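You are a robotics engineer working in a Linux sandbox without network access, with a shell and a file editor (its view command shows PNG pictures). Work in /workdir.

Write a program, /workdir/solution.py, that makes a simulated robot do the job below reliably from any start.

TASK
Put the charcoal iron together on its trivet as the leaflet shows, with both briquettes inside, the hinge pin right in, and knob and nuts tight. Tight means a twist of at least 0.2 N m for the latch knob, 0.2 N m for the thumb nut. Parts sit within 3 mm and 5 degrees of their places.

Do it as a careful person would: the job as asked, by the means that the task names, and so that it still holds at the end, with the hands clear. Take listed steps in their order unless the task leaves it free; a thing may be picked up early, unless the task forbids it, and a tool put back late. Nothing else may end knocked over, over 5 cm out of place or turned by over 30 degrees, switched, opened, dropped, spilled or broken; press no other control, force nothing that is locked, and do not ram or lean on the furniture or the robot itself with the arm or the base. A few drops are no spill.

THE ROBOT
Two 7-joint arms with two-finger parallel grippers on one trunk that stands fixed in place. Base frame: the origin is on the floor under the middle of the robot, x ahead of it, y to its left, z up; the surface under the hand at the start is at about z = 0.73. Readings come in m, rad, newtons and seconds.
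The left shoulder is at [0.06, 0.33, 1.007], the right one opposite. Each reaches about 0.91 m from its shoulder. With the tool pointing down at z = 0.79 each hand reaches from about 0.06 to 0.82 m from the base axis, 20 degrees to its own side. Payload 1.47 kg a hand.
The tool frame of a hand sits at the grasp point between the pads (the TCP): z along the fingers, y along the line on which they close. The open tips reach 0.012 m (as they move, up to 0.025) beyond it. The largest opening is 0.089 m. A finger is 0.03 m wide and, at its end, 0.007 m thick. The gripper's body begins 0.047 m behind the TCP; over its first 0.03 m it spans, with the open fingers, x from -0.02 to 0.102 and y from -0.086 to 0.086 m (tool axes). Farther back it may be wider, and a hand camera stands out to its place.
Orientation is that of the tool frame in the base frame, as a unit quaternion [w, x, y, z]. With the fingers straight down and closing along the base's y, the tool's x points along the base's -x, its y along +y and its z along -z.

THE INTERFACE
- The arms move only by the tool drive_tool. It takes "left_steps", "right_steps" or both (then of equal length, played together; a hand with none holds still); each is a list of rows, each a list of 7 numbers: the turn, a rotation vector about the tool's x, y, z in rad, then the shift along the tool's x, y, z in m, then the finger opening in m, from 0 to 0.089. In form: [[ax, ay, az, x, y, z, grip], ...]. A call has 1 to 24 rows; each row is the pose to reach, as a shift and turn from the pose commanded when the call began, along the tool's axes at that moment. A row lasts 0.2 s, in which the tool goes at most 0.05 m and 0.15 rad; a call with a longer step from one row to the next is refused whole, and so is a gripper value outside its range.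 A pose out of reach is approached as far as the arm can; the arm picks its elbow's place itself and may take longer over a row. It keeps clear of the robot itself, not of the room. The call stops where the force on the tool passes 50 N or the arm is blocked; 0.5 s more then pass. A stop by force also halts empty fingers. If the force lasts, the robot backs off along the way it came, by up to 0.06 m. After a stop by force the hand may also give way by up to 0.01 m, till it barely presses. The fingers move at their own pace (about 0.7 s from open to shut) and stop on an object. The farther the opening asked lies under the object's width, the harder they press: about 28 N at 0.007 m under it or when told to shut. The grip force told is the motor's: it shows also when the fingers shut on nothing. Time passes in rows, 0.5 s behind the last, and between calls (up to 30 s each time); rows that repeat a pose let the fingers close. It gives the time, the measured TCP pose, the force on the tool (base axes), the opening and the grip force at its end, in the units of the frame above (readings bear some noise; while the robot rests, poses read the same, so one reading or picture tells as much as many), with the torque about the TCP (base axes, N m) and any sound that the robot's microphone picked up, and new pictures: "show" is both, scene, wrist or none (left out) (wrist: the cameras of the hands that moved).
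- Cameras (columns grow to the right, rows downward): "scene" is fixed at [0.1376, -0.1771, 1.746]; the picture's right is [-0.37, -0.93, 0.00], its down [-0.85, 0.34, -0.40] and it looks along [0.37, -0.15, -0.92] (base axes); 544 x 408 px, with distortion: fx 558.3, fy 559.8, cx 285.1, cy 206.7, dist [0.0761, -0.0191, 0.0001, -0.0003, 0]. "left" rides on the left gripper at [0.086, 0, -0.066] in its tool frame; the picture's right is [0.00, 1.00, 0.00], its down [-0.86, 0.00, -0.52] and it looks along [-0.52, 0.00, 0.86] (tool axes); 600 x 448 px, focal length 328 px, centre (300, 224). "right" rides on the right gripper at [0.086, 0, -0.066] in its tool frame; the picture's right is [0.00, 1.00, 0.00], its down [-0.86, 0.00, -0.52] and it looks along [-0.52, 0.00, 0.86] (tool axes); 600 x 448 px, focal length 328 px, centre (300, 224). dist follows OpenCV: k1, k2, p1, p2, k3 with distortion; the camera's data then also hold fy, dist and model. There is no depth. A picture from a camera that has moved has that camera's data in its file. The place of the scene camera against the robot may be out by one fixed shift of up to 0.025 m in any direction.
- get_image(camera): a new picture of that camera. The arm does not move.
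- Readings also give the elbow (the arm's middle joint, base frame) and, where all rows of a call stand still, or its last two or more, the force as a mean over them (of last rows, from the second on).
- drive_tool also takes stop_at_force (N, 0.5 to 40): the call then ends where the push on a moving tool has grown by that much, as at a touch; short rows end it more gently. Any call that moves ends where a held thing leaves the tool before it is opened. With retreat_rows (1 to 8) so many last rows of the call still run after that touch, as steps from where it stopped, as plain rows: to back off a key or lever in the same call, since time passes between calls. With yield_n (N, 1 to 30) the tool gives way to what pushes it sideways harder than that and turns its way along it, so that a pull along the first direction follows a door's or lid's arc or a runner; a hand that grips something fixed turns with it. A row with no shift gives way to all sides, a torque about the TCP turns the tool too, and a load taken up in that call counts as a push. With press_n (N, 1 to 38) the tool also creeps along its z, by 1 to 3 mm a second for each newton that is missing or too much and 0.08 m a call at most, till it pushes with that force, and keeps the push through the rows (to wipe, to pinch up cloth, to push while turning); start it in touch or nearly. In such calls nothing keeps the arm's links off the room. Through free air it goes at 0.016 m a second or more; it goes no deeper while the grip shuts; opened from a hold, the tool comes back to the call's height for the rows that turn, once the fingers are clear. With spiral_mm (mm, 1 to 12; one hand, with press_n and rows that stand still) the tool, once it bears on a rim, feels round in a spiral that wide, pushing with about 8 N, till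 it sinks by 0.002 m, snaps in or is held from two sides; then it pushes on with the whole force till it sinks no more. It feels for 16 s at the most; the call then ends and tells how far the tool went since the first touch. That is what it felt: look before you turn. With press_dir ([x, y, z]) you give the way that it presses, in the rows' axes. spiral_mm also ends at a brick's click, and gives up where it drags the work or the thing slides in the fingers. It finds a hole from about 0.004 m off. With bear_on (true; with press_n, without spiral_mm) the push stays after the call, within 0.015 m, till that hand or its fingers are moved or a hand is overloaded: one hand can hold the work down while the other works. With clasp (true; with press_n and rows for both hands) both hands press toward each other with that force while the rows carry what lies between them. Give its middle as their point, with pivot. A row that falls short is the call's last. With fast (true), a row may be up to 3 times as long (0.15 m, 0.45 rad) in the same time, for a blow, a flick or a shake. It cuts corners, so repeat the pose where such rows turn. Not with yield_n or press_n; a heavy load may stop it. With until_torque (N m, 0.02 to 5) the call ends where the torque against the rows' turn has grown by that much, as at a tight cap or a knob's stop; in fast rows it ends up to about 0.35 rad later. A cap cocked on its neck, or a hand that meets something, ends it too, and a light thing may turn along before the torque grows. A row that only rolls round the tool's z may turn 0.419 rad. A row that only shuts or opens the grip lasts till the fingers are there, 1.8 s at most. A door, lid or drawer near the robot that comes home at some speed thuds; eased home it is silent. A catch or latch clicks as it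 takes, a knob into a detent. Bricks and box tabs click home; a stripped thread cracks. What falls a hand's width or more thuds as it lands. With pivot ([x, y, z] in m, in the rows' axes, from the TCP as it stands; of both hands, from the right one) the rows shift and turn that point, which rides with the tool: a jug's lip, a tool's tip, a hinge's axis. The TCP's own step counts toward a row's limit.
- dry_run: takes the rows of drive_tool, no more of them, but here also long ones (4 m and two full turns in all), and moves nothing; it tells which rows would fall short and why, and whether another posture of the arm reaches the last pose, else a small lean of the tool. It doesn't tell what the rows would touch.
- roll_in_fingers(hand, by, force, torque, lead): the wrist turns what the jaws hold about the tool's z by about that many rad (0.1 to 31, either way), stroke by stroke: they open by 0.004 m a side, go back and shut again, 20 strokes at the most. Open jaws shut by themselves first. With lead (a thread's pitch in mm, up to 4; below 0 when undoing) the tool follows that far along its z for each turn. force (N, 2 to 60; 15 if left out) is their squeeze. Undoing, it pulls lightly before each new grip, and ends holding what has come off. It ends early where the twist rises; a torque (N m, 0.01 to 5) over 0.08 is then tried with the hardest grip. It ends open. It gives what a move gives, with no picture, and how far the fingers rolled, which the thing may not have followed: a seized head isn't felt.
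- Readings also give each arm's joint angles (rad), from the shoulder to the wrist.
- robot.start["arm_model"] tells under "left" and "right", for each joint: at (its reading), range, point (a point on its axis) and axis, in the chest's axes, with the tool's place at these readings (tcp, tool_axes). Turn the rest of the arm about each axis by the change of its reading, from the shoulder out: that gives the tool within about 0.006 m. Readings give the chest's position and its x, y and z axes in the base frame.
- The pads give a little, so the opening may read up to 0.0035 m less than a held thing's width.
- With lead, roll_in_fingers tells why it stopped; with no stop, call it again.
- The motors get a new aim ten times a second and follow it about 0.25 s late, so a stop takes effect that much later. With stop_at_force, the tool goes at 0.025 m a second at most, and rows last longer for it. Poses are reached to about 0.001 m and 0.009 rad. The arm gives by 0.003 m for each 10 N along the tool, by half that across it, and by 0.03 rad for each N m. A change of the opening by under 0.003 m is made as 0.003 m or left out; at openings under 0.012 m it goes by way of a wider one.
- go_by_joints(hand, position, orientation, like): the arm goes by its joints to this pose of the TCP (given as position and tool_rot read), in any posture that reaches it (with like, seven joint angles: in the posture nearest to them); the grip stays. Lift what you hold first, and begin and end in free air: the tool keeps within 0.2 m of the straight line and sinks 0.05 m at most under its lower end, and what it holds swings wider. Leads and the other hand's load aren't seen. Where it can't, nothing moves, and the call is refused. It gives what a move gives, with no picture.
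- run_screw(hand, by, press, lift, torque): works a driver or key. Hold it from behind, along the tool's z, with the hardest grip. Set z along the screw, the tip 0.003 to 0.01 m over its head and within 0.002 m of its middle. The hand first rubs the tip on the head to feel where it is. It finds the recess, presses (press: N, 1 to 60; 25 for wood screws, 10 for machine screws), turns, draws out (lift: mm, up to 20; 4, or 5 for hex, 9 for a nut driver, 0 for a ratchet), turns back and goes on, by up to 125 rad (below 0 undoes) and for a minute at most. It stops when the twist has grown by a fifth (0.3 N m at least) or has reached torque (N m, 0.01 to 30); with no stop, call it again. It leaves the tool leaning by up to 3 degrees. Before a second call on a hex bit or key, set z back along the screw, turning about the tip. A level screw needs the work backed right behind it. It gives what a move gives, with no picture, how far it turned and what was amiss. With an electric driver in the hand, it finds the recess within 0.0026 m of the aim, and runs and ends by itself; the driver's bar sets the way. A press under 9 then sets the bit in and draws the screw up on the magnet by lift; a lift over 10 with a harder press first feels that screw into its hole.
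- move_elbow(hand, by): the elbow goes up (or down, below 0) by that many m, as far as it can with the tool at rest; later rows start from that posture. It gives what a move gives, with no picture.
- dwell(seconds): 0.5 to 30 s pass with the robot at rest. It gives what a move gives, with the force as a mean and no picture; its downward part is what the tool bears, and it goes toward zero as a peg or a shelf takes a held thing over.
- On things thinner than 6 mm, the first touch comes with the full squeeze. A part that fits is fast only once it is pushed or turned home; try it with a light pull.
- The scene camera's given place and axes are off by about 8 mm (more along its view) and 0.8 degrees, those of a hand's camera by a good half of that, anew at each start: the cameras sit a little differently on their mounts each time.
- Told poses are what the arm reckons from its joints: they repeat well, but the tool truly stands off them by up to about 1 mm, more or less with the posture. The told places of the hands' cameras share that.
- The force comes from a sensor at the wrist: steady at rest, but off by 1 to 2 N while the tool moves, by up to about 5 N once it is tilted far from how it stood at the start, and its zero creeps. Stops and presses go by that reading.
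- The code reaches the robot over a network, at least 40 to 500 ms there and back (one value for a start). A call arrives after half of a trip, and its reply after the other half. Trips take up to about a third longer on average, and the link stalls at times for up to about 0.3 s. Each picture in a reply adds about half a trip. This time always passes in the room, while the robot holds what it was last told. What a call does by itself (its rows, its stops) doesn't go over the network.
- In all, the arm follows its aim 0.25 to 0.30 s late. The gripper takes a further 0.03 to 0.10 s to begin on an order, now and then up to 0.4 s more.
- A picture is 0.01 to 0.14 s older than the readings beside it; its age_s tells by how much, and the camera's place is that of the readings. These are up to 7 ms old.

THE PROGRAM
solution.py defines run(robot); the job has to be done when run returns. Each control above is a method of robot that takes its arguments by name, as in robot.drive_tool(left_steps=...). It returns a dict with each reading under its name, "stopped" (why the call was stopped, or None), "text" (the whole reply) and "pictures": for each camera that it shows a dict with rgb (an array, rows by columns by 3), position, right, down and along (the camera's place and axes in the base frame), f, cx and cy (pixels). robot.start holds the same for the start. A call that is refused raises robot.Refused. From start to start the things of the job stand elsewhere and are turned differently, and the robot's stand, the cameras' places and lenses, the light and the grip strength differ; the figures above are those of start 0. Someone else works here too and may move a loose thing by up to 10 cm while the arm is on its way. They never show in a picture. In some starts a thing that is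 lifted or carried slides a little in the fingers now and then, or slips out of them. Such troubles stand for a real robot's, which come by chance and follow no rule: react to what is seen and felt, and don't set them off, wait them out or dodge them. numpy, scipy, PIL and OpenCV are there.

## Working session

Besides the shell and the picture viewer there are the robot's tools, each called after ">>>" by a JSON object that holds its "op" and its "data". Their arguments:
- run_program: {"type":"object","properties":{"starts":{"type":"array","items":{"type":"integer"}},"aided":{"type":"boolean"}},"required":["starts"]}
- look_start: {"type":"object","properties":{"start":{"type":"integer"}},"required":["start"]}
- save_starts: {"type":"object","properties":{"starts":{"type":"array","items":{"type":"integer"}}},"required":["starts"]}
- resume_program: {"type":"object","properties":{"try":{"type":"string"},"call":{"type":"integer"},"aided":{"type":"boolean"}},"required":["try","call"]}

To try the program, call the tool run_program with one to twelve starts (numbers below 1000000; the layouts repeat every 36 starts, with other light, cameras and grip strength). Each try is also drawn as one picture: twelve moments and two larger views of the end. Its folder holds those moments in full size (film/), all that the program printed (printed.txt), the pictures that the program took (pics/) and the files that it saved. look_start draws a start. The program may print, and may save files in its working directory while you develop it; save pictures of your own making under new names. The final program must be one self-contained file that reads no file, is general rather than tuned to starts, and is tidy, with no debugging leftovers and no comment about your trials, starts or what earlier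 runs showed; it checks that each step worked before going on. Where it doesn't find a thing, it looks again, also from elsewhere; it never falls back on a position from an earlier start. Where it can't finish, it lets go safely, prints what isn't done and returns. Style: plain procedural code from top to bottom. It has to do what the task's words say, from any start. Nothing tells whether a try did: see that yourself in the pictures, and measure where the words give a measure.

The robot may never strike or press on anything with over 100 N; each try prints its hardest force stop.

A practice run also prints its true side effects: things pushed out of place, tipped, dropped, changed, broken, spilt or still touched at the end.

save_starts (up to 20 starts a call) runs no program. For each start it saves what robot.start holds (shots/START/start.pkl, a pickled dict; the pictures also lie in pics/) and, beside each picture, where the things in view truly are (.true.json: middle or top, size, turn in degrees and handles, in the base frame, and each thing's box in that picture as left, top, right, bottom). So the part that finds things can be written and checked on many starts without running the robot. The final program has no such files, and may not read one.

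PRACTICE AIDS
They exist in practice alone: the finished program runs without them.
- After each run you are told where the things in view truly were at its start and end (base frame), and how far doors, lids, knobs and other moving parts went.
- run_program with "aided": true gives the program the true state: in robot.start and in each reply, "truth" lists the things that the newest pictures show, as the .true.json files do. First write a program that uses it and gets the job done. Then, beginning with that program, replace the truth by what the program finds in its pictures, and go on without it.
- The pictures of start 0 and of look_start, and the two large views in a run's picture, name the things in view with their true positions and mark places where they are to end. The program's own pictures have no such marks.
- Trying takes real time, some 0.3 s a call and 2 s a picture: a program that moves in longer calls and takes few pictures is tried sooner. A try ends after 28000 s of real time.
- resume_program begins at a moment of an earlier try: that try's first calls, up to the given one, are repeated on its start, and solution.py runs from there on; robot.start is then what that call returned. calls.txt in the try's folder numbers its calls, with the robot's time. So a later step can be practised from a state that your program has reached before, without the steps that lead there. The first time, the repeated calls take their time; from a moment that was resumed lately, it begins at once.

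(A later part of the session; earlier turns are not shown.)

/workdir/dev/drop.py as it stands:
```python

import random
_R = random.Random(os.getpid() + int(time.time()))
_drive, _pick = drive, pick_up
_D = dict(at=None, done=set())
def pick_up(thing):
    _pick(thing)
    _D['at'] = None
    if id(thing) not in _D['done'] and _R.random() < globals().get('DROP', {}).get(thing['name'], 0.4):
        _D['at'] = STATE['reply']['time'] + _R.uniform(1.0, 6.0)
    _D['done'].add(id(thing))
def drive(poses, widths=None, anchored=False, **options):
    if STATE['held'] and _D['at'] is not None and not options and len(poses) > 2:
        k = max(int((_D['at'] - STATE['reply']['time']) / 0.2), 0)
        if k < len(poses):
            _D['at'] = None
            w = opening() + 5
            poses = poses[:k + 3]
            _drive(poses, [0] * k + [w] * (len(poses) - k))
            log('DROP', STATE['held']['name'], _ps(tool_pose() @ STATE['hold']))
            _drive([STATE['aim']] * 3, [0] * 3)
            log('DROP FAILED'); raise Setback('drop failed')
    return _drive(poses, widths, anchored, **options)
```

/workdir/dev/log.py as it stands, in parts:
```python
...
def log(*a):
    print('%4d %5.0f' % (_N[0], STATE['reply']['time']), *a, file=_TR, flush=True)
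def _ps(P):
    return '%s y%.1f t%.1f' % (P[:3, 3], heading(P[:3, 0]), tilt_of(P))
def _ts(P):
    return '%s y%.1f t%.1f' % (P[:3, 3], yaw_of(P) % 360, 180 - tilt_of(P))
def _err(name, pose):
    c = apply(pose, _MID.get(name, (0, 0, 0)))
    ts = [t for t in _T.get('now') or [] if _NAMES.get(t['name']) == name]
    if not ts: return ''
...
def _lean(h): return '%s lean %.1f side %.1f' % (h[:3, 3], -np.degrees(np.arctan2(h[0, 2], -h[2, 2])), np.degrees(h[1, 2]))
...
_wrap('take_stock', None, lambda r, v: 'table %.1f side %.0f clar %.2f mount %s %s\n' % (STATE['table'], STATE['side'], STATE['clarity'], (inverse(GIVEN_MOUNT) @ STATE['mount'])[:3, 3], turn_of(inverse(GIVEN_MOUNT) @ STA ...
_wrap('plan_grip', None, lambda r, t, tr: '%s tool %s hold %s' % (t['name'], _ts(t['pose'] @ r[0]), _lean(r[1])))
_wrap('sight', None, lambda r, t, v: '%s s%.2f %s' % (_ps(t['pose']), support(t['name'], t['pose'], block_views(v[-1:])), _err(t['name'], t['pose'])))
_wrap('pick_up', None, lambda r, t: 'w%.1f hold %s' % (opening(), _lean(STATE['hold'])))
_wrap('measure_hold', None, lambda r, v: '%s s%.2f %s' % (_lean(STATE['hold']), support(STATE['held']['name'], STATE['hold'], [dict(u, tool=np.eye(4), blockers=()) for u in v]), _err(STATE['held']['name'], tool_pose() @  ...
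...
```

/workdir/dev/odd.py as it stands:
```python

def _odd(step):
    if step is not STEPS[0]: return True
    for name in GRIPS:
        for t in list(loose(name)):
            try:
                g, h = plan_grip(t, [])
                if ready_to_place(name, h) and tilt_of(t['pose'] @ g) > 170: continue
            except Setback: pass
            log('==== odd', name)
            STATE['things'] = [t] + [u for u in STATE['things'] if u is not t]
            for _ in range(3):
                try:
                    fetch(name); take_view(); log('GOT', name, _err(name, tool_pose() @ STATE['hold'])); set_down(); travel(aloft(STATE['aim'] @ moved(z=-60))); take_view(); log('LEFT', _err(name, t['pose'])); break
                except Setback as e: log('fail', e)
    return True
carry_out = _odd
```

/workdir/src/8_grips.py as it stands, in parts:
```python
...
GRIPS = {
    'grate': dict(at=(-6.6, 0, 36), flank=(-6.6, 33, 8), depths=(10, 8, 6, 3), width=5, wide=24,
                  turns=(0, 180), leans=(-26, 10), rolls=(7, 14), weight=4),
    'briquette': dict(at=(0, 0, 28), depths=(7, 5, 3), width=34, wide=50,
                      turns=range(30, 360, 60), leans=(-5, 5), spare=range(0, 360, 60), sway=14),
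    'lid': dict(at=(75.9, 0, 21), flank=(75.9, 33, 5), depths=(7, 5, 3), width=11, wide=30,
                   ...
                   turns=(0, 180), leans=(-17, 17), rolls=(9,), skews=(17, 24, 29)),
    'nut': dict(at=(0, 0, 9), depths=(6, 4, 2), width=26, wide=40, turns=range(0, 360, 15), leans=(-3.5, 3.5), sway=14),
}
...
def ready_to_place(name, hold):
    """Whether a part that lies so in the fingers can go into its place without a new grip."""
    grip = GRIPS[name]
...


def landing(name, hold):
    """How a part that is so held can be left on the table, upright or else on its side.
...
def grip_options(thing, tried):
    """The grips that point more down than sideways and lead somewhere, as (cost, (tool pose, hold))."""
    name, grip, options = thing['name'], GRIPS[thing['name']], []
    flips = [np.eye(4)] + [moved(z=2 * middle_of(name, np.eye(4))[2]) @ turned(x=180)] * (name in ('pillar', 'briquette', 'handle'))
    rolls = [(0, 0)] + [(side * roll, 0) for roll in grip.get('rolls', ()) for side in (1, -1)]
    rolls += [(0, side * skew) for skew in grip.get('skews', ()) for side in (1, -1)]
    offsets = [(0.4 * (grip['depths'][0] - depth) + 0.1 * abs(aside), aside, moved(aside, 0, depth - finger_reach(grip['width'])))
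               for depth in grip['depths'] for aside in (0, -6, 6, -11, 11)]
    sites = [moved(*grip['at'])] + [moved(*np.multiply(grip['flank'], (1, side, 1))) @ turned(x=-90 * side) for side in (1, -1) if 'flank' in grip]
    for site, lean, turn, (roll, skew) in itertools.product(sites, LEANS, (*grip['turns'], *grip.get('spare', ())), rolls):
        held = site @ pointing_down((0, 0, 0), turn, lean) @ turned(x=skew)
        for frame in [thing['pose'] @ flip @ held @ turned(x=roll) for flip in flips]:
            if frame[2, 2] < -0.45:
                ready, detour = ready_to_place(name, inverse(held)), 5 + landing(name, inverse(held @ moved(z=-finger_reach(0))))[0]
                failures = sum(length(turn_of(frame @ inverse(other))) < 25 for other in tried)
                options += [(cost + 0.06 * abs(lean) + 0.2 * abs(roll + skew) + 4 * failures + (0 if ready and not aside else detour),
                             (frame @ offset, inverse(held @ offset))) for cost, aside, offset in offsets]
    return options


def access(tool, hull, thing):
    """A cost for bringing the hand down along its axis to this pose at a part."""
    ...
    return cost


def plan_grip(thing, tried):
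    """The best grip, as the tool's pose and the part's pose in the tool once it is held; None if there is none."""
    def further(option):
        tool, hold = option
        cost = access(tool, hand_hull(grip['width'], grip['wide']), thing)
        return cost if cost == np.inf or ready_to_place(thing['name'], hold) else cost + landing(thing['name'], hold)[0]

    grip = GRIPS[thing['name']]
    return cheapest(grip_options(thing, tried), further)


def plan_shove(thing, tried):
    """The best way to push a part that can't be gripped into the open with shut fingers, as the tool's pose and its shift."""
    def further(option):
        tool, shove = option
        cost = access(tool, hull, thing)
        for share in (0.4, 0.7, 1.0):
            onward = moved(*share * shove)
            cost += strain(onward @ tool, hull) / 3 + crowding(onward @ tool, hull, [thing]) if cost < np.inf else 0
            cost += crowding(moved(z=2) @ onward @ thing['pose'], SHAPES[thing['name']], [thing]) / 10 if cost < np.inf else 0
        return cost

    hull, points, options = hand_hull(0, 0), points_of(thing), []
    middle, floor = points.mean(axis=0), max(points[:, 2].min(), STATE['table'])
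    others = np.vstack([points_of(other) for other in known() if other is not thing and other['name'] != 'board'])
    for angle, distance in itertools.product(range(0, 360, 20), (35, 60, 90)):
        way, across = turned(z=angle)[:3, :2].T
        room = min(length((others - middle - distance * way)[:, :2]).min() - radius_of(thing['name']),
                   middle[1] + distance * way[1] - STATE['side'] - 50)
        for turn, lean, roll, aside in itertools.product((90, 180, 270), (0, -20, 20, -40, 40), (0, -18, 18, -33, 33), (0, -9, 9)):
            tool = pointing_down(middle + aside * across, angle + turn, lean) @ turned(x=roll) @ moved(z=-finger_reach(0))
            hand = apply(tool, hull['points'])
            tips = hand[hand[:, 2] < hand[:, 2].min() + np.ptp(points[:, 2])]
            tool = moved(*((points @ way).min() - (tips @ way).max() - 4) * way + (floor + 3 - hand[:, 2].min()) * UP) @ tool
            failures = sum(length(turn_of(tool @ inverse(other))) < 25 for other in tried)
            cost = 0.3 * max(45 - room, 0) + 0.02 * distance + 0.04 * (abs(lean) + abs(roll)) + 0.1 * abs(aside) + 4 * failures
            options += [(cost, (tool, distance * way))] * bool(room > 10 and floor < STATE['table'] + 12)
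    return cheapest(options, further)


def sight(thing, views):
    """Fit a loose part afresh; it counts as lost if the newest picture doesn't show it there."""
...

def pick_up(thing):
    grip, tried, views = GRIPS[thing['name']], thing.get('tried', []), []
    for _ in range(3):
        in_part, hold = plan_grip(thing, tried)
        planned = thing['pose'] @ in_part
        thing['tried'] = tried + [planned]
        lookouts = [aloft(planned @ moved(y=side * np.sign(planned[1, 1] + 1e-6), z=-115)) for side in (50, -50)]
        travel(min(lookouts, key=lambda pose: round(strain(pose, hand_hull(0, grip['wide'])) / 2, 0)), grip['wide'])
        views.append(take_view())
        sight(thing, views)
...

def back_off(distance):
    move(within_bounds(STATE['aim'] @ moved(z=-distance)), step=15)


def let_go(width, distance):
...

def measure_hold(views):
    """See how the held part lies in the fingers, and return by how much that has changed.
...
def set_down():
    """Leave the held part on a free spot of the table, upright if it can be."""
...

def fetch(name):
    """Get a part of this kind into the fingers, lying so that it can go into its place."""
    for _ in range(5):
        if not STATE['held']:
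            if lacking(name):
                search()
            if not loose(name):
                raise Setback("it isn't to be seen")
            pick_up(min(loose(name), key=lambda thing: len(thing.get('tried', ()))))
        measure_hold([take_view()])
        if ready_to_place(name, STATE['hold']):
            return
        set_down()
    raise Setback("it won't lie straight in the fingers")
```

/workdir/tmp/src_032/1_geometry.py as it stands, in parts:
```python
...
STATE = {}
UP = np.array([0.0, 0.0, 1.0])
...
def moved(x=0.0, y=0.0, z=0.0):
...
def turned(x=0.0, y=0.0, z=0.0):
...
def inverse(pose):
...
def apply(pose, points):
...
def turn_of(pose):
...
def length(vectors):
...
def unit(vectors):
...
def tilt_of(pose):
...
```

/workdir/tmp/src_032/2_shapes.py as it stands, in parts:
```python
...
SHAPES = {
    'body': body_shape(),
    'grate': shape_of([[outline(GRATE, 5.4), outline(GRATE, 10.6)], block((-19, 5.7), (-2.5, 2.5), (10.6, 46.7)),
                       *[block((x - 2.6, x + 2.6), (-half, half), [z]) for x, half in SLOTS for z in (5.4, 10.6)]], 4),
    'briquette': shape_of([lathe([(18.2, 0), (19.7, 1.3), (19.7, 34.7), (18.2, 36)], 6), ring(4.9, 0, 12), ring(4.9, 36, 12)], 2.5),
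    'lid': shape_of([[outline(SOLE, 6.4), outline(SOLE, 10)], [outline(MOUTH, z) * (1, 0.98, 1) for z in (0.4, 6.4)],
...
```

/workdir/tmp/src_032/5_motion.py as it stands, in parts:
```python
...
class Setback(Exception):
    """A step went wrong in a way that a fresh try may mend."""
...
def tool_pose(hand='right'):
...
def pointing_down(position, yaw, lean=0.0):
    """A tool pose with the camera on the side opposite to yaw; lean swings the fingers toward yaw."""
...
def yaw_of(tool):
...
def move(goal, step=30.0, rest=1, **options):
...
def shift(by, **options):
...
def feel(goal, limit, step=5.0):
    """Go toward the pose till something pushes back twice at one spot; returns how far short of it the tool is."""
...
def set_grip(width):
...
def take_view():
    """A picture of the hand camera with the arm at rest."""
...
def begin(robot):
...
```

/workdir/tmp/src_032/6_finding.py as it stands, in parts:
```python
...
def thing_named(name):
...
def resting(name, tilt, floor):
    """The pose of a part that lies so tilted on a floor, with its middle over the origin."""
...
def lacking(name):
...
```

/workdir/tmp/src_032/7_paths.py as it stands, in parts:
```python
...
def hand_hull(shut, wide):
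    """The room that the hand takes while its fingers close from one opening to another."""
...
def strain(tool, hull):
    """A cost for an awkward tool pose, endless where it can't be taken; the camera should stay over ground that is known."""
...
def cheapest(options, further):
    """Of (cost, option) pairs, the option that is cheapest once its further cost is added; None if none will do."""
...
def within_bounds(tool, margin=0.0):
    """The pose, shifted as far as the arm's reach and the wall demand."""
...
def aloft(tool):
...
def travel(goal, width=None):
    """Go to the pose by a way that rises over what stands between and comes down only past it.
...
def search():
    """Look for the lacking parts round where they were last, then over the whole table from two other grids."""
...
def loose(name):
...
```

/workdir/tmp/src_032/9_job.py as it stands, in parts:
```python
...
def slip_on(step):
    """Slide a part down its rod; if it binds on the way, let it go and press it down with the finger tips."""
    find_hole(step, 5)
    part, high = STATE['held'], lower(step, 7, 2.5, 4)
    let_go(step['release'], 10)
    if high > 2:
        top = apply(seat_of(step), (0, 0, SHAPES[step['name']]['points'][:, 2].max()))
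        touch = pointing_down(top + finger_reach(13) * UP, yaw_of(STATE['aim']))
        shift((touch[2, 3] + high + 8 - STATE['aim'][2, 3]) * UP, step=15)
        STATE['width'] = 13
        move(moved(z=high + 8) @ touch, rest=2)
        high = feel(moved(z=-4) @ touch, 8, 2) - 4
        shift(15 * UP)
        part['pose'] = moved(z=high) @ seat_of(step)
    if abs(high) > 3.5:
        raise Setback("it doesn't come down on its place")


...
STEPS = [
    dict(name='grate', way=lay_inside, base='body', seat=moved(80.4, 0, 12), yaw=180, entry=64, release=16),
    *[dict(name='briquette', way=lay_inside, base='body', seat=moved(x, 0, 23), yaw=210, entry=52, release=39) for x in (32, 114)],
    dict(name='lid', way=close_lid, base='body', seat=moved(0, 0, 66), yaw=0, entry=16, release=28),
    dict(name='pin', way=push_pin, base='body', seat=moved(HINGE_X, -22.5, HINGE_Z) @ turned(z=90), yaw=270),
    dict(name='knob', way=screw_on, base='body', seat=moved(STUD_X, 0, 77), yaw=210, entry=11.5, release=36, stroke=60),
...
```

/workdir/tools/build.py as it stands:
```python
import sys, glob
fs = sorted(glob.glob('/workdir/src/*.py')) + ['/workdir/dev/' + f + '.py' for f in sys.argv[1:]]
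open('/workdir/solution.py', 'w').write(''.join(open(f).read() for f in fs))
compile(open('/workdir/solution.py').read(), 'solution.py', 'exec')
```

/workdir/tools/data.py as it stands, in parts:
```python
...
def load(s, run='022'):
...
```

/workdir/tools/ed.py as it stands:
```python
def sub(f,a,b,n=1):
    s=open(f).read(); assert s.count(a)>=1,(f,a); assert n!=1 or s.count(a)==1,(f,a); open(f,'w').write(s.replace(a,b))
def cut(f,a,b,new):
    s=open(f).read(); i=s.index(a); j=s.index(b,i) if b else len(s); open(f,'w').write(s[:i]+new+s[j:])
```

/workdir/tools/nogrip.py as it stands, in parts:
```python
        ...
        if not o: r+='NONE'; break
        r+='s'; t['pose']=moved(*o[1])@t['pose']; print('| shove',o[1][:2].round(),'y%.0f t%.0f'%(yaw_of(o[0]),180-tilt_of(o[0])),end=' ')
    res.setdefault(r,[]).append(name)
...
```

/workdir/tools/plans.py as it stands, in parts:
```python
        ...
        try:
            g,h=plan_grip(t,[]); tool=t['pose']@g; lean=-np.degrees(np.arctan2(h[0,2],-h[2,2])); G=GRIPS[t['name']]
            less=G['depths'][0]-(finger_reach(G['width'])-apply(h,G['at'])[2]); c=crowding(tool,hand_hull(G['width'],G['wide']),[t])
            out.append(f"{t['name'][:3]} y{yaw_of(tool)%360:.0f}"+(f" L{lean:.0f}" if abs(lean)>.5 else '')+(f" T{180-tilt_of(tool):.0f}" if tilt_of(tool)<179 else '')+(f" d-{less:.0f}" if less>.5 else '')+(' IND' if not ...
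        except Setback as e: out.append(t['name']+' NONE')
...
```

```bash
cd /workdir && python3 - <<'E'
import sys; sys.path.insert(0,'tools')
from ed import *
f='src/8_grips.py'
sub(f,"'nut': dict(at=(0, 0, 9), depths=(6, 4, 2),","'nut': dict(at=(0, 0, 9), depths=(6, 4, 2, 0),")
cut(f,'def plan_grip(thing, tried):','def plan_shove','''def plan_grip(thing, tried):
    """The best grip: the tool's pose, its opening on the way and the part's pose in it once it is held."""
    def further(plan):
        cost = access(plan['tool'], hand_hull(grip['width'], plan['wide']), thing)
        return cost if cost == np.inf or ready_to_place(thing['name'], plan['hold']) else cost + landing(thing['name'], plan['hold'])[0]

    grip = GRIPS[thing['name']]
    return cheapest([(cost + extra, dict(tool=tool, wide=wide, hold=hold)) for cost, tool, hold in grip_options(thing, tried)
                     for extra, wide in ((0, grip['wide']), (4, grip['width'] + 7))], further)


''')
sub(f,'''lead somewhere, as (cost, (tool pose, hold))."""''','''lead somewhere, as (cost, tool pose, hold)."""''')
sub(f,"(frame @ offset, inverse(held @ offset))) for cost","frame @ offset, inverse(held @ offset)) for cost")
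sub(f,'''into the open with shut fingers, as the tool's pose and its shift."""
    def further(option):
        tool, shove = option
        cost = access(tool, hull, thing)
        for share in (0.4, 0.7, 1.0):
            onward = moved(*share * shove)
''','''into the open with shut fingers: the tool's pose and its shift."""
    def further(plan):
        tool = plan['tool']
        cost = access(tool, hull, thing)
        for share in (0.4, 0.7, 1.0):
            onward = moved(*share * plan['shove'])
''')
sub(f,"options += [(cost, (tool, distance * way))]","options += [(cost, dict(tool=tool, wide=0, shove=distance * way))]")
cut(f,'def pick_up(thing):','def back_off','''def approach(thing):
    """Bring the fingers down at a part, looking at it on the way; returns the plan that they follow."""
    tried, views = thing.get('tried', []), []
    for _ in range(3):
        plan = plan_grip(thing, tried) or plan_shove(thing, tried)
        if not plan:
            thing.update(lost=True, tried=[])
            raise Setback('there is no way to get at it')
        in_part, thing['tried'] = inverse(thing['pose']) @ plan['tool'], tried + [plan['tool']]
        lookouts = [aloft(plan['tool'] @ moved(y=side * np.sign(plan['tool'][1, 1] + 1e-6), z=-115)) for side in (50, -50)]
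        travel(min(lookouts, key=lambda pose: round(strain(pose, hand_hull(0, plan['wide'])) / 2, 0)), plan['wide'])
        views.append(take_view())
        sight(thing, views)
        travel(thing['pose'] @ in_part @ moved(z=-90))
        views.append(take_view())
        sight(thing, views)
        change = inverse(plan['tool']) @ thing['pose'] @ in_part
        if length(change[:3, 3]) < 4 and length(turn_of(change)) < 5:
            break
    short = feel(within_bounds(thing['pose'] @ in_part @ moved(z=-40)), 4)
    if not short:
        views.append(take_view())
        sight(thing, views)
        move(within_bounds(thing['pose'] @ in_part @ moved(z=-32)))
        short = feel(thing['pose'] @ in_part, 3, 3)
    if short > 3:
        back_off(45)
        raise Setback('the hand met something')
    if short:
        back_off(1)
    return dict(plan, tool=thing['pose'] @ in_part)


def push_clear(thing, plan):
    gone = 1 - feel(moved(*plan['shove']) @ STATE['aim'], 4, 3) / length(plan['shove'])
    shift(-4 * unit(plan['shove']))
    back_off(45)
    thing.update(lost=True, pose=moved(*gone * plan['shove']) @ thing['pose'])


def pick_up(thing, plan):
    grip = GRIPS[thing['name']]
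    if 0.35 < abs(plan['hold'][1, 2]) < 0.6:
        feel(STATE['aim'] @ moved(z=3), 2, 0.6)
    error = (inverse(tool_pose()) @ plan['tool'])[:3, 3]
    if not -4 < set_grip(0) - grip['width'] < 6.5:
        let_go(plan['wide'], 45)
        raise Setback("the fingers didn't close on it")
    hold = moved(error[0], 0, error[2]) @ plan['hold']
    STATE.update(held=thing, hold=hold, gripped=hold)
    thing['tried'] = []
    if feel(within_bounds(moved(z=20) @ STATE['aim']), 6 + grip.get('weight', 0)):
        let_go(plan['wide'], 45)
        raise Setback("it doesn't lift")


''')
cut(f,'def fetch(name):',None,'''def fetch(name):
    """Get a part of this kind into the fingers, lying so that it can go into its place."""
    for _ in range(6):
        if not STATE['held']:
            if lacking(name):
                search()
            if not loose(name):
                raise Setback("it isn't to be seen")
            thing = min(loose(name), key=lambda thing: len(thing.get('tried', ())))
            plan = approach(thing)
            if 'shove' in plan:
                push_clear(thing, plan)
                continue
            pick_up(thing, plan)
        measure_hold([take_view()])
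        if ready_to_place(name, STATE['hold']):
            return
        set_down()
    raise Setback("it won't lie straight in the fingers")
''')
sub('tools/nogrip.py',"t['pose']=moved(*o[1])@t['pose']; print('| shove',o[1][:2].round(),'y%.0f t%.0f'%(yaw_of(o[0]),180-tilt_of(o[0])),end=' ')","t['pose']=moved(*o['shove'])@t['pose']; print('| shove',o['shove'][:2].round(),'y%.0f t%.0f'%(yaw_of(o['tool']),180-tilt_of(o['tool'])),end=' ')")
sub('tools/plans.py',"g,h=plan_grip(t,[]); tool=t['pose']@g;","p=plan_grip(t,[]); tool,h=p['tool'],p['hold'];")
sub('tools/plans.py',"+(' IND' if","+(' NARROW' if p['wide']<G['wide'] else '')+(' IND' if")
sub('dev/log.py',"lambda r, t, tr: '%s tool %s hold %s' % (t['name'], _ts(t['pose'] @ r[0]), _lean(r[1])))","lambda r, t, tr: '%s tool %s w%d hold %s' % (t['name'], _ts(r['tool']), r['wide'], _lean(r['hold'])) if r else 'NONE')\n_wrap('plan_shove', None, lambda r, t, tr: '%s tool %s by %s' % (t['name'], _ts(r['tool']), r['shove']) if r else 'NONE')")
sub('dev/log.py',"lambda r, t: 'w%.1f hold","lambda r, t, p: 'w%.1f hold")
sub('dev/drop.py',"def pick_up(thing):\n    _pick(thing)","def pick_up(thing, plan):\n    _pick(thing, plan)")
sub('dev/odd.py',"""            try:
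                g, h = plan_grip(t, [])
                if ready_to_place(name, h) and tilt_of(t['pose'] @ g) > 170: continue
            except Setback: pass
""","""            p = plan_grip(t, [])
            if p and ready_to_place(name, p['hold']) and tilt_of(p['tool']) > 170: continue
""")
E
export OMP_NUM_THREADS=1 OPENBLAS_NUM_THREADS=1; (timeout 570 python3 tools/nogrip.py 1 80 > tmp/o1 2>&1 & timeout 570 python3 tools/plans.py 0 1 2 3 4 5 6 7 8 9 10 11 > tmp/o2 2>&1; wait); cat tmp/o1 tmp/o2
```

```text
10 4 pin (0, 0, 0) body-frame [  78. -199.] gap 18 handle4 bx 410 | shove [ 10. -59.] y-170 t20 sok 24s
7 10 nut (0, 180, 0) body-frame [-27.  59.] gap 3 trivet1 bx 561 | shove [-30.  52.] y-150 t0 sok 15s
3 5 knob (0, 90, 0) body-frame [ 65. -77.] gap 5 trivet1 bx 460 | shove [-18. -30.] y-42 t43 sok 26s
8 9 nut (0, 180, 0) body-frame [376.  85.] gap 2 board4 bx 510 | shove [ 6. 34.] y-100 t20 sok 12s
10 5 knob (0, 90, 0) body-frame [  94. -149.] gap 4 handle4 bx 410 | shove [-69.  58.] y-117 t38 | shove [ -6. -34.] y-184 t27 ssok 55s
5 4 pin (0, 0, 0) body-frame [281.  81.] gap 2 board4 bx 610 | shove [ 16. -89.] y-260 t0 sok 21s
4 6 pillar (0, 90, 0) body-frame [184.  47.] gap 2 trivet1 bx 510 | shove [69. 58.] y-218 t43 sok 33s
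0 7s gra y160, bri y181, bri y198, lid y267, pin y180 d-2, kno y231 L8 T8 d-2 IND wall1, pil y166, pil y205 L-8 T8, han y111, nut y93, nut y65
1 8s gra y272, bri y208, bri y149, lid y265, pin y180 d-2, kno y120, pil y180, pil y195, han y178 T29 d-8 IND wall3, nut y166, nut y267
2 6s gra y262, bri y211, bri y201, lid y256, pin y180 d-2, kno y205, pil y211, pil y256, han y101, nut y253, nut y121
3 7s gra y265, bri y201, bri y260, lid y269, pin y180 d-2, kno y161 d-2, pil y192, pil y252, han y34, nut y161, nut y149 d-2
4 8s gra y179, bri y128, bri y151, lid y83, pin y180 d-2, kno y242 L16 T9 IND wall2, pil y282, pil y168, han y112, nut y73 d-6 c3.2, nut y168
5 7s gra y169 L-8 T8, bri y195, bri y148, lid y95, pin y180 d-2, kno y158 d-2, pil y226, pil y176, han y261, nut y222 d-2, nut y164 d-2
6 14s gra y270, bri y225, bri y208, lid y96, pin y180 d-2, kno y157 d-2, pil y198, pil y146, han y256, nut y165, nut y82 L45 T14 d-6 IND c1.8
7 8s gra y92, bri y187, bri y168, lid y256, pin y180 d-2 IND, kno y265 d-2, pil y197 L-8 T8, pil y206 L8 T8 wall6, han y128, nut y150 d-2, nut y170
8 7s gra y172, bri y210, bri y163, lid y94, pin y180 d-2, kno y198, pil y152, pil y184, han y215 L8 T8 wall3, nut y45 T15 d-4 c3.3, nut y152
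9 7s gra y293, bri y204, bri y156, lid y266, pin y180 d-2, kno y219 IND wall0, pil y182, pil y152, han y246, nut y104 d-2, nut y92
10 7s gra y207, bri y245, bri y184, lid y267, pin y180 d-2, kno y196, pil y109, pil y130, han y128 L8 T8, nut y163, nut y177
11 6s gra y263, bri y202, bri y165, lid y254, pin y180 d-2, kno y212, pil y162, pil y238 L8 T8 wall2, han y85, nut y234 T11 d-4, nut y256 d-2
```

```bash
cd /workdir && cat > tmp/t1.py <<'E'
exec(open('/workdir/tools/env.py').read())
class R: start=pickle.load(open('shots/0/start.pkl','rb'))
for name,tilt in (('nut',(0,180,0)),('nut',(0,90,0)),('pillar',(0,90,0)),('knob',(0,90,0)),('knob',(0,62,0)),('knob',(0,118,0)),('briquette',(0,90,0))):
    begin(R); STATE.update(pickle.load(open(f'tmp/stock2.pkl','rb')))
    for step in STEPS[:4]:
        loose(step['name'])[0].update(placed=True,pose=thing_named(step['base'])['pose']@step['seat'])
    t=loose(name)[0]; STATE['things']=[o for o in STATE['things'] if o is t or o.get('placed') or o['name'] not in GRIPS]
    for yaw in (0,90,180,270):
        t['pose']=moved(500,-80)@turned(z=yaw)@resting(name,tilt,STATE['table']); t0=time.time()
        p=plan_grip(t,[])
        if p:
            h=p['hold']; c,rel,rest=landing(name,h)
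            print(name,tilt,yaw,'%.0fs'%(time.time()-t0),'tool y%.0f t%.0f'%(yaw_of(p['tool']),180-tilt_of(p['tool'])),'lean %.0f'%-np.degrees(np.arctan2(h[0,2],-h[2,2])),apply(h,GRIPS[name]['at']).round(),'land %.1f rel %.0f rest %.0f z%.1f'%(c,tilt_of(rel),tilt_of(rest),apply(rel,SHAPES[name]['points'])[:,2].min()-STATE['table']),flush=True)
        else: print(name,tilt,yaw,'%.0fs'%(time.time()-t0),'NONE',flush=True)
E
OMP_NUM_THREADS=1 timeout 570 python3 tmp/t1.py
```

```text
nut (0, 180, 0) 0 3s tool y-195 t45 lean 135 [-11.   0.  25.] land 13.2 rel 104 rest 90 z2.3
nut (0, 180, 0) 90 3s tool y-195 t45 lean 135 [-11.   0.  25.] land 13.2 rel 104 rest 90 z2.3
nut (0, 180, 0) 180 3s tool y-195 t45 lean 135 [-11.   0.  25.] land 13.2 rel 104 rest 90 z2.3
nut (0, 180, 0) 270 3s tool y-195 t45 lean 135 [-11.  -0.  25.] land 13.2 rel 104 rest 90 z2.3
nut (0, 90, 0) 0 4s tool y-180 t21 lean -75 [-6.  0. 25.] land 2.6 rel 14 rest 0 z0.0
nut (0, 90, 0) 90 1s tool y90 t45 lean 45 [-0.  0. 25.] land 2.0 rel 14 rest 0 z0.0
nut (0, 90, 0) 180 1s tool y-180 t55 lean 35 [-6.  0. 23.] land 2.3 rel 14 rest 0 z1.0
nut (0, 90, 0) 270 6s tool y-90 t0 lean 90 [ 0.  0. 19.] land 10.0 rel 90 rest 90 z0.0
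pillar (0, 90, 0) 0 0s tool y-180 t55 lean 35 [-11.   0.  19.] land 0.7 rel 0 rest 0 z0.0
pillar (0, 90, 0) 90 1s tool y90 t45 lean 45 [-11.   0.  19.] land 0.9 rel 0 rest 0 z0.0
pillar (0, 90, 0) 180 0s tool y-180 t55 lean 35 [-11.   0.  19.] land 0.7 rel 0 rest 0 z0.0
pillar (0, 90, 0) 270 1s tool y90 t45 lean 45 [-11.   0.  19.] land 0.9 rel 0 rest 0 z0.0
knob (0, 90, 0) 0 2s tool y-180 t35 lean -125 [-11.  -0.  18.] land 10.7 rel 90 rest 90 z0.0
knob (0, 90, 0) 90 1s tool y90 t55 lean 35 [-6.  0. 22.] land 2.3 rel 14 rest 0 z0.9
knob (0, 90, 0) 180 0s tool y-180 t55 lean 35 [-6.  0. 22.] land 2.3 rel 14 rest 0 z0.9
knob (0, 90, 0) 270 2s tool y-90 t0 lean 90 [ 0.  0. 18.] land 10.0 rel 90 rest 90 z0.0
knob (0, 62, 0) 0 2s tool y-180 t28 lean -90 [ 0. -0. 22.] land 10.0 rel 90 rest 90 z0.0
knob (0, 62, 0) 90 1s tool y90 t54 lean 8 [-6.  0. 20.] land 0.2 rel 0 rest 0 z0.0
knob (0, 62, 0) 180 1s tool y-180 t54 lean 8 [-6.  0. 20.] land 0.2 rel 0 rest 0 z0.0
knob (0, 62, 0) 270 2s tool y-90 t17 lean 45 [-11.   0.  18.] land 10.9 rel 90 rest 90 z0.0
knob (0, 118, 0) 0 1s tool y-180 t27 lean -145 [-6. -0. 20.] land 11.8 rel 90 rest 90 z1.5
knob (0, 118, 0) 90 2s tool y-90 t28 lean -90 [ 6.  0. 18.] land 10.0 rel 90 rest 90 z0.0
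knob (0, 118, 0) 180 1s tool y-180 t43 lean 75 [-6.  0. 18.] land 10.3 rel 90 rest 90 z0.0
knob (0, 118, 0) 270 2s tool y-90 t7 lean 125 [11.  0. 18.] land 10.7 rel 90 rest 90 z0.0Traceback (most recent call last):
  File "/workdir/tmp/t1.py", line 7, in <module>
    t=loose(name)[0]; STATE['things']=[o for o in STATE['things'] if o is t or o.get('placed') or o['name'] not in GRIPS]
      ~~~~~~~~~~~^^^
IndexError: list index out of range
```

```bash
cd /workdir && cat > dev/awk.py <<'E'

import random
_R = random.Random(os.getpid() + int(time.time()))
_pg, _F = plan_grip, dict(n=0)
def plan_grip(thing, tried):
    return None if _F['n'] else _pg(thing, tried)
_pc = push_clear
def push_clear(thing, plan):
    _F['n'] = 0
    _pc(thing, plan); log('PUSHED', thing['name'], _ps(thing['pose']))
def _turn_over(t):
    """grip with the camera low, turn by 88 deg, let go"""
    name = t['name']; hull = hand_hull(GRIPS[name]['width'], GRIPS[name]['wide'])
    opts = [(c + abs(-tool[2, 0] - 0.4) * 60, dict(tool=tool, wide=GRIPS[name]['wide'], hold=h)) for c, tool, h in grip_options(t, []) if 0.2 < -tool[2, 0] < 0.5]
    best = cheapest(opts, lambda p: access(p['tool'], hull, t) + strain(moved(z=15) @ p['tool'] @ turned(y=85), hull))
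    if not best: log('no turn'); return
    rel = inverse(t['pose']) @ best['tool']
    globals()['plan_grip'], keep = (lambda th, tr: dict(best, tool=th['pose'] @ rel)), plan_grip
    try: plan = approach(t)
    finally: globals()['plan_grip'] = keep
    pick_up(t, plan)
    at = moved(*apply(STATE['hold'], GRIPS[name]['at']))
    goal = plan['tool'] @ at @ turned(y=85) @ inverse(at)
    low = min(apply(goal, hull['points'])[:, 2].min() - 2, apply(goal @ STATE['hold'], SHAPES[name]['points'])[:, 2].min())
    goal = moved(z=STATE['table'] + 1 - low) @ goal
    travel(moved(z=12) @ goal); feel(goal, 2, 1); let_go(GRIPS[name]['wide'], 45)
    t['lost'] = True; search()
def _awk(step):
    if step is not STEPS[0]: return True
    for name, turns, shove in _R.sample([('nut', 2, 0), ('nut', 1, 1), ('pillar', 1, 1), ('pin', 0, 1), ('knob', 1, 0), ('briquette', 1, 1)], 6):
        log('==== awk', name, turns, shove)
        try:
            t = _R.choice(loose(name))
            STATE['things'] = [t] + [u for u in STATE['things'] if u is not t]
            if turns:
                fetch(name); set_down()
            for _ in range(turns): _turn_over(t)
        except Setback as e: log('prep fail', e)
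        _F['n'] = shove
        for _ in range(3):
            try:
                fetch(name); take_view(); log('GOT', name, _err(name, tool_pose() @ STATE['hold'])); set_down(); break
            except Setback as e: log('fail', e); _F['n'] = 0
    return True
carry_out = _awk
E
python3 - <<'E'
import sys; sys.path.insert(0,'tools')
from ed import *
f='src/9_job.py'
cut(f,"        high = feel(moved(z=-4) @ touch, 8, 2) - 4","        part['pose'] = moved(z=high)","""        for _ in range(3):
            high = feel(moved(z=-4) @ touch, 8, 2) - 4
            shift(15 * UP)
            if high < 2:
                break
""")
E
python3 tools/build.py log awk; python3 -c "
exec(open('tools/env.py').read())
print(pointing_down((0,0,0),180,25)[2,0], (pointing_down((0,0,0),180,25)@turned(y=85))[2,:3])"
```

```text
-0.42261826174069944 [ 0.87  0.   -0.5 ]
```

>>> {"op": "run_program", "data": {"starts": [2,5,9,10], "aided": true}}

```text
start 2: the program ran to its end; ended at 594 s after 313 calls; force stops 2, the hardest at 72 N; side effects: ci nut0 is still touched; picture: runs/033_start2/film.png
truly, at the start (base frame, m): fire grate middle [0.64, -0.01, 0.754], turned 82.0 degrees; charcoal briquette middle [0.361, -0.158, 0.748], turned -179.0 degrees; charcoal briquette middle [0.525, -0.001, 0.748], turned -69.0 degrees; iron lid middle [0.65, -0.22, 0.783], turned -104.0 degrees; hinge pin middle [0.538, -0.52, 0.746], turned -90.0 degrees; handle pillar middle [0.406, -0.142, 0.758], turned -23.0 degrees; handle pillar middle [0.668, -0.494, 0.758], turned -47.0 degrees; wooden handle middle [0.377, -0.332, 0.743], turned -79.0 degrees; latch knob middle [0.403, -0.523, 0.745], turned -35.0 degrees; thumb nut middle [0.53, -0.446, 0.745],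 turned 118.0 degrees; thumb nut middle [0.675, -0.37, 0.737], turned 24.0 degrees; pressure screw middle [0.555, 0.115, 0.767], turned -90.0 degrees; charcoal iron body middle [0.51, -0.243, 0.791], turned -90.0 degrees; wing nut middle [0.485, 0.145, 0.749], turned -90.0 degrees; crank middle [0.372, 0.18, 0.741], turned 0.0 degrees; spacer tube middle [0.63, 0.1, 0.764], turned -90.0 degrees
truly, at the end (base frame, m): fire grate middle [0.64, -0.01, 0.754], turned 82.0 degrees; charcoal briquette middle [0.395, -0.213, 0.748], turned -89.0 degrees; charcoal briquette middle [0.544, -0.015, 0.748], turned -60.0 degrees; iron lid middle [0.65, -0.22, 0.783], turned -104.0 degrees; hinge pin middle [0.546, -0.065, 0.738], turned -90.0 degrees; handle pillar middle [0.469, -0.09, 0.758], turned -87.0 degrees; handle pillar middle [0.644, -0.44, 0.758], turned -46.0 degrees; wooden handle middle [0.377, -0.4, 0.743], turned -79.0 degrees; latch knob middle [0.403, -0.523, 0.745], turned -35.0 degrees; thumb nut middle [0.609, -0.36, 0.775], turned -161.0 degrees; thumb nut middle [0.675, -0.37, 0.737], turned 24.0 degrees; charcoal iron body middle [0.511, -0.243, 0.791], turned -90.0 degrees; leaflet middle [0.872, -0.196, 0.863], turned -91.0 degrees; upper roller middle [0.374, 0.49, 0.759], turned -180.0 degrees; lower roller middle [0.454, 0.476, 0.759], turned -180.0 degrees; wing nut middle [0.485, 0.23, 0.749], turned -90.0 degrees
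withdrawing the hand: row 1 steps farther than a row can; nothing moved
done

start 5: the program ran to its end; ended at 2076 s after 964 calls; force stops 0; side effects: none; picture: runs/033_start5/film.png
truly, at the start (base frame, m): fire grate middle [0.711, -0.027, 0.754], turned 169.0 degrees; charcoal briquette middle [0.51, 0.053, 0.748], turned 177.0 degrees; charcoal briquette middle [0.472, -0.049, 0.748], turned 45.0 degrees; iron lid middle [0.752, -0.29, 0.783], turned -85.0 degrees; hinge pin middle [0.638, -0.52, 0.746], turned -90.0 degrees; handle pillar middle [0.499, -0.177, 0.758], turned -119.0 degrees; handle pillar middle [0.482, -0.374, 0.758], turned 163.0 degrees; wooden handle middle [0.481, -0.487, 0.743], turned -99.0 degrees; latch knob middle [0.557, -0.453, 0.753], turned 39.0 degrees; thumb nut middle [0.635, -0.422, 0.745], turned -78.0 degrees; thumb nut middle [0.67, -0.472, 0.745], turned 45.0 degrees; pressure screw middle [0.655, 0.115, 0.767], turned -90.0 degrees; wing nut middle [0.585, 0.145, 0.749], turned -90.0 degrees; crank middle [0.472, 0.18, 0.741], turned 0.0 degrees; charcoal iron body middle [0.61, -0.243, 0.791], turned -90.0 degrees; wing nut middle [0.585, 0.23, 0.749], turned -90.0 degrees
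truly, at the end (base frame, m): fire grate middle [0.711, -0.027, 0.754], turned 169.0 degrees; charcoal briquette middle [0.506, 0.057, 0.748], turned 178.0 degrees; charcoal briquette middle [0.535, -0.053, 0.748], turned 56.0 degrees; iron lid middle [0.752, -0.29, 0.783], turned -85.0 degrees; hinge pin middle [0.556, -0.083, 0.738], turned -71.0 degrees; handle pillar middle [0.477, -0.206, 0.738], turned 68.0 degrees; handle pillar middle [0.503, -0.13, 0.758], turned -178.0 degrees; wooden handle middle [0.481, -0.487, 0.743], turned -99.0 degrees; latch knob middle [0.517, -0.026, 0.741], turned -145.0 degrees; thumb nut middle [0.623, -0.488, 0.745], turned -78.0 degrees; thumb nut middle [0.497, -0.335, 0.743], turned 38.0 degrees; charcoal iron body middle [0.609, -0.242, 0.791], turned -90.0 degrees; upper roller middle [0.474, 0.49, 0.759], turned -180.0 degrees; crank middle [0.472, 0.18, 0.741], turned 0.0 degrees; lower roller middle [0.554, 0.476, 0.759], turned -180.0 degrees; wing nut middle [0.585, 0.23, 0.749], turned -90.0 degrees
withdrawing the hand: stopped in row 2 (right hand): the arm was blocked; the commanded pose is now the measured one
done

start 9: the program ran to its end; ended at 1550 s after 735 calls; force stops 0; side effects: none; picture: runs/033_start9/film.png
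truly, at the start (base frame, m): fire grate middle [0.469, -0.085, 0.754], turned -67.0 degrees; charcoal briquette middle [0.358, -0.06, 0.748], turned 53.0 degrees; charcoal briquette middle [0.324, -0.275, 0.748], turned -114.0 degrees; iron lid middle [0.632, -0.302, 0.783], turned -93.0 degrees; hinge pin middle [0.538, -0.57, 0.746], turned -90.0 degrees; handle pillar middle [0.345, -0.329, 0.758], turned -47.0 degrees; handle pillar middle [0.405, -0.359, 0.758], turned 150.0 degrees; wooden handle middle [0.367, -0.476, 0.743], turned 66.0 degrees; latch knob middle [0.415, -0.592, 0.745], turned 157.0 degrees; thumb nut middle [0.504, -0.462, 0.745], turned -89.0 degrees; thumb nut middle [0.555, -0.479, 0.745], turned 61.0 degrees; pressure screw middle [0.555, 0.065, 0.767], turned -90.0 degrees; wing nut middle [0.485, 0.095, 0.749], turned -90.0 degrees; spacer tube middle [0.63, 0.05, 0.764], turned -90.0 degrees; crank middle [0.372, 0.13, 0.741], turned 0.0 degrees; thick washer middle [0.565, 0.135, 0.749], turned -90.0 degrees
truly, at the end (base frame, m): fire grate middle [0.471, -0.084, 0.754], turned -67.0 degrees; charcoal briquette middle [0.381, -0.105, 0.748], turned 60.0 degrees; charcoal briquette middle [0.353, -0.246, 0.748], turned -164.0 degrees; iron lid middle [0.632, -0.302, 0.783], turned -93.0 degrees; hinge pin middle [0.384, -0.181, 0.736], turned -62.0 degrees; handle pillar middle [0.407, -0.23, 0.758], turned 83.0 degrees; handle pillar middle [0.405, -0.359, 0.758], turned 150.0 degrees; wooden handle middle [0.367, -0.476, 0.743], turned 66.0 degrees; latch knob middle [0.406, -0.53, 0.745], turned 90.0 degrees; thumb nut middle [0.385, -0.17, 0.741], turned 34.0 degrees; thumb nut middle [0.581, -0.13, 0.737], turned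 92.0 degrees; charcoal iron body middle [0.51, -0.293, 0.791], turned -90.0 degrees; lower roller middle [0.454, 0.426, 0.759], turned -180.0 degrees; pressure screw middle [0.555, 0.065, 0.767], turned -90.0 degrees; wing nut middle [0.485, 0.095, 0.749], turned -90.0 degrees; crank middle [0.372, 0.13, 0.741], turned 0.0 degrees
done

start 10: the program ran to its end; ended at 1253 s after 587 calls; force stops 2, the hardest at 196 N; side effects: none; picture: runs/033_start10/film.png
truly, at the start (base frame, m): fire grate middle [0.462, -0.14, 0.754], turned -153.0 degrees; charcoal briquette middle [0.286, -0.08, 0.748], turned -85.0 degrees; iron lid middle [0.528, -0.348, 0.783], turned -93.0 degrees; hinge pin middle [0.438, -0.62, 0.746], turned -90.0 degrees; handle pillar middle [0.251, -0.515, 0.758], turned 104.0 degrees; handle pillar middle [0.275, -0.474, 0.758], turned 121.0 degrees; wooden handle middle [0.277, -0.315, 0.743], turned -52.0 degrees; latch knob middle [0.424, -0.559, 0.753], turned -103.0 degrees; thumb nut middle [0.327, -0.468, 0.737], turned -156.0 degrees; thumb nut middle [0.374, -0.562, 0.745], turned 35.0 degrees; pressure screw middle [0.455, 0.015, 0.767], turned -90.0 degrees; spacer tube middle [0.53, 0.0, 0.764], turned -90.0 degrees; spacer tube middle [0.53, 0.05, 0.764], turned -90.0 degrees; wing nut middle [0.385, 0.045, 0.749], turned -90.0 degrees; thick washer middle [0.465, 0.085, 0.749], turned -90.0 degrees; coil spring middle [0.53, 0.1, 0.753], turned -90.0 degrees
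truly, at the end (base frame, m): fire grate middle [0.462, -0.14, 0.754], turned -153.0 degrees; charcoal briquette middle [0.327, -0.44, 0.748], turned -180.0 degrees; charcoal briquette middle [0.253, -0.138, 0.748], turned 106.0 degrees; iron lid middle [0.528, -0.348, 0.783], turned -93.0 degrees; hinge pin middle [0.303, -0.566, 0.738], turned -120.0 degrees; handle pillar middle [0.277, -0.49, 0.758], turned 96.0 degrees; handle pillar middle [0.316, -0.094, 0.738], turned 78.0 degrees; wooden handle middle [0.277, -0.315, 0.743], turned -52.0 degrees; latch knob middle [0.354, -0.116, 0.745], turned -119.0 degrees; thumb nut middle [0.351, -0.189, 0.737], turned 28.0 degrees; thumb nut middle [0.501, -0.214, 0.737], turned 93.0 degrees; charcoal iron body middle [0.41, -0.343, 0.791], turned -90.0 degrees; lower roller middle [0.354, 0.376, 0.759], turned -180.0 degrees; upper roller middle [0.274, 0.39, 0.759], turned -180.0 degrees; wing nut middle [0.385, 0.13, 0.749], turned -90.0 degrees; thick washer middle [0.465, 0.145, 0.749], turned -90.0 degrees
done
```

```bash
cd /workdir; for s in 2 10 5; do echo "== $s"; grep -n 'STOPPED' runs/033_start$s/trace.txt | cut -c1-260 | head -12; done
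```

```text
== 2
48: 128   272 STOPPED stopped in row 7 (right hand): the force on the tool passed its limit at 71 N (the readings are from after the stop); the commanded pose is now the measured one _awk/_turn_over/travel
111: 258   522 STOPPED stopped in row 5 (right hand): the force on the tool passed its limit at 72 N (the readings are from after the stop); the commanded pose is now the measured one _awk/_turn_over/travel
== 10
68: 156   327 STOPPED stopped in row 16 (right hand): the force on the tool passed its limit at 63 N (the readings are from after the stop); the commanded pose is now the measured one _awk/_turn_over/travel
107: 227   470 STOPPED stopped in row 5 (right hand): the force on the tool passed its limit at 196 N (the readings are from after the stop); the commanded pose is now the measured one _awk/_turn_over/travel
== 5
95: 268   550 STOPPED stopped in row 17 (right hand): the held thing left the tool; the commanded pose is now the measured one _awk/fetch/set_down/travel
269: 963  2075 STOPPED stopped in row 2 (right hand): the arm was blocked; the commanded pose is now the measured one withdraw/travel
```

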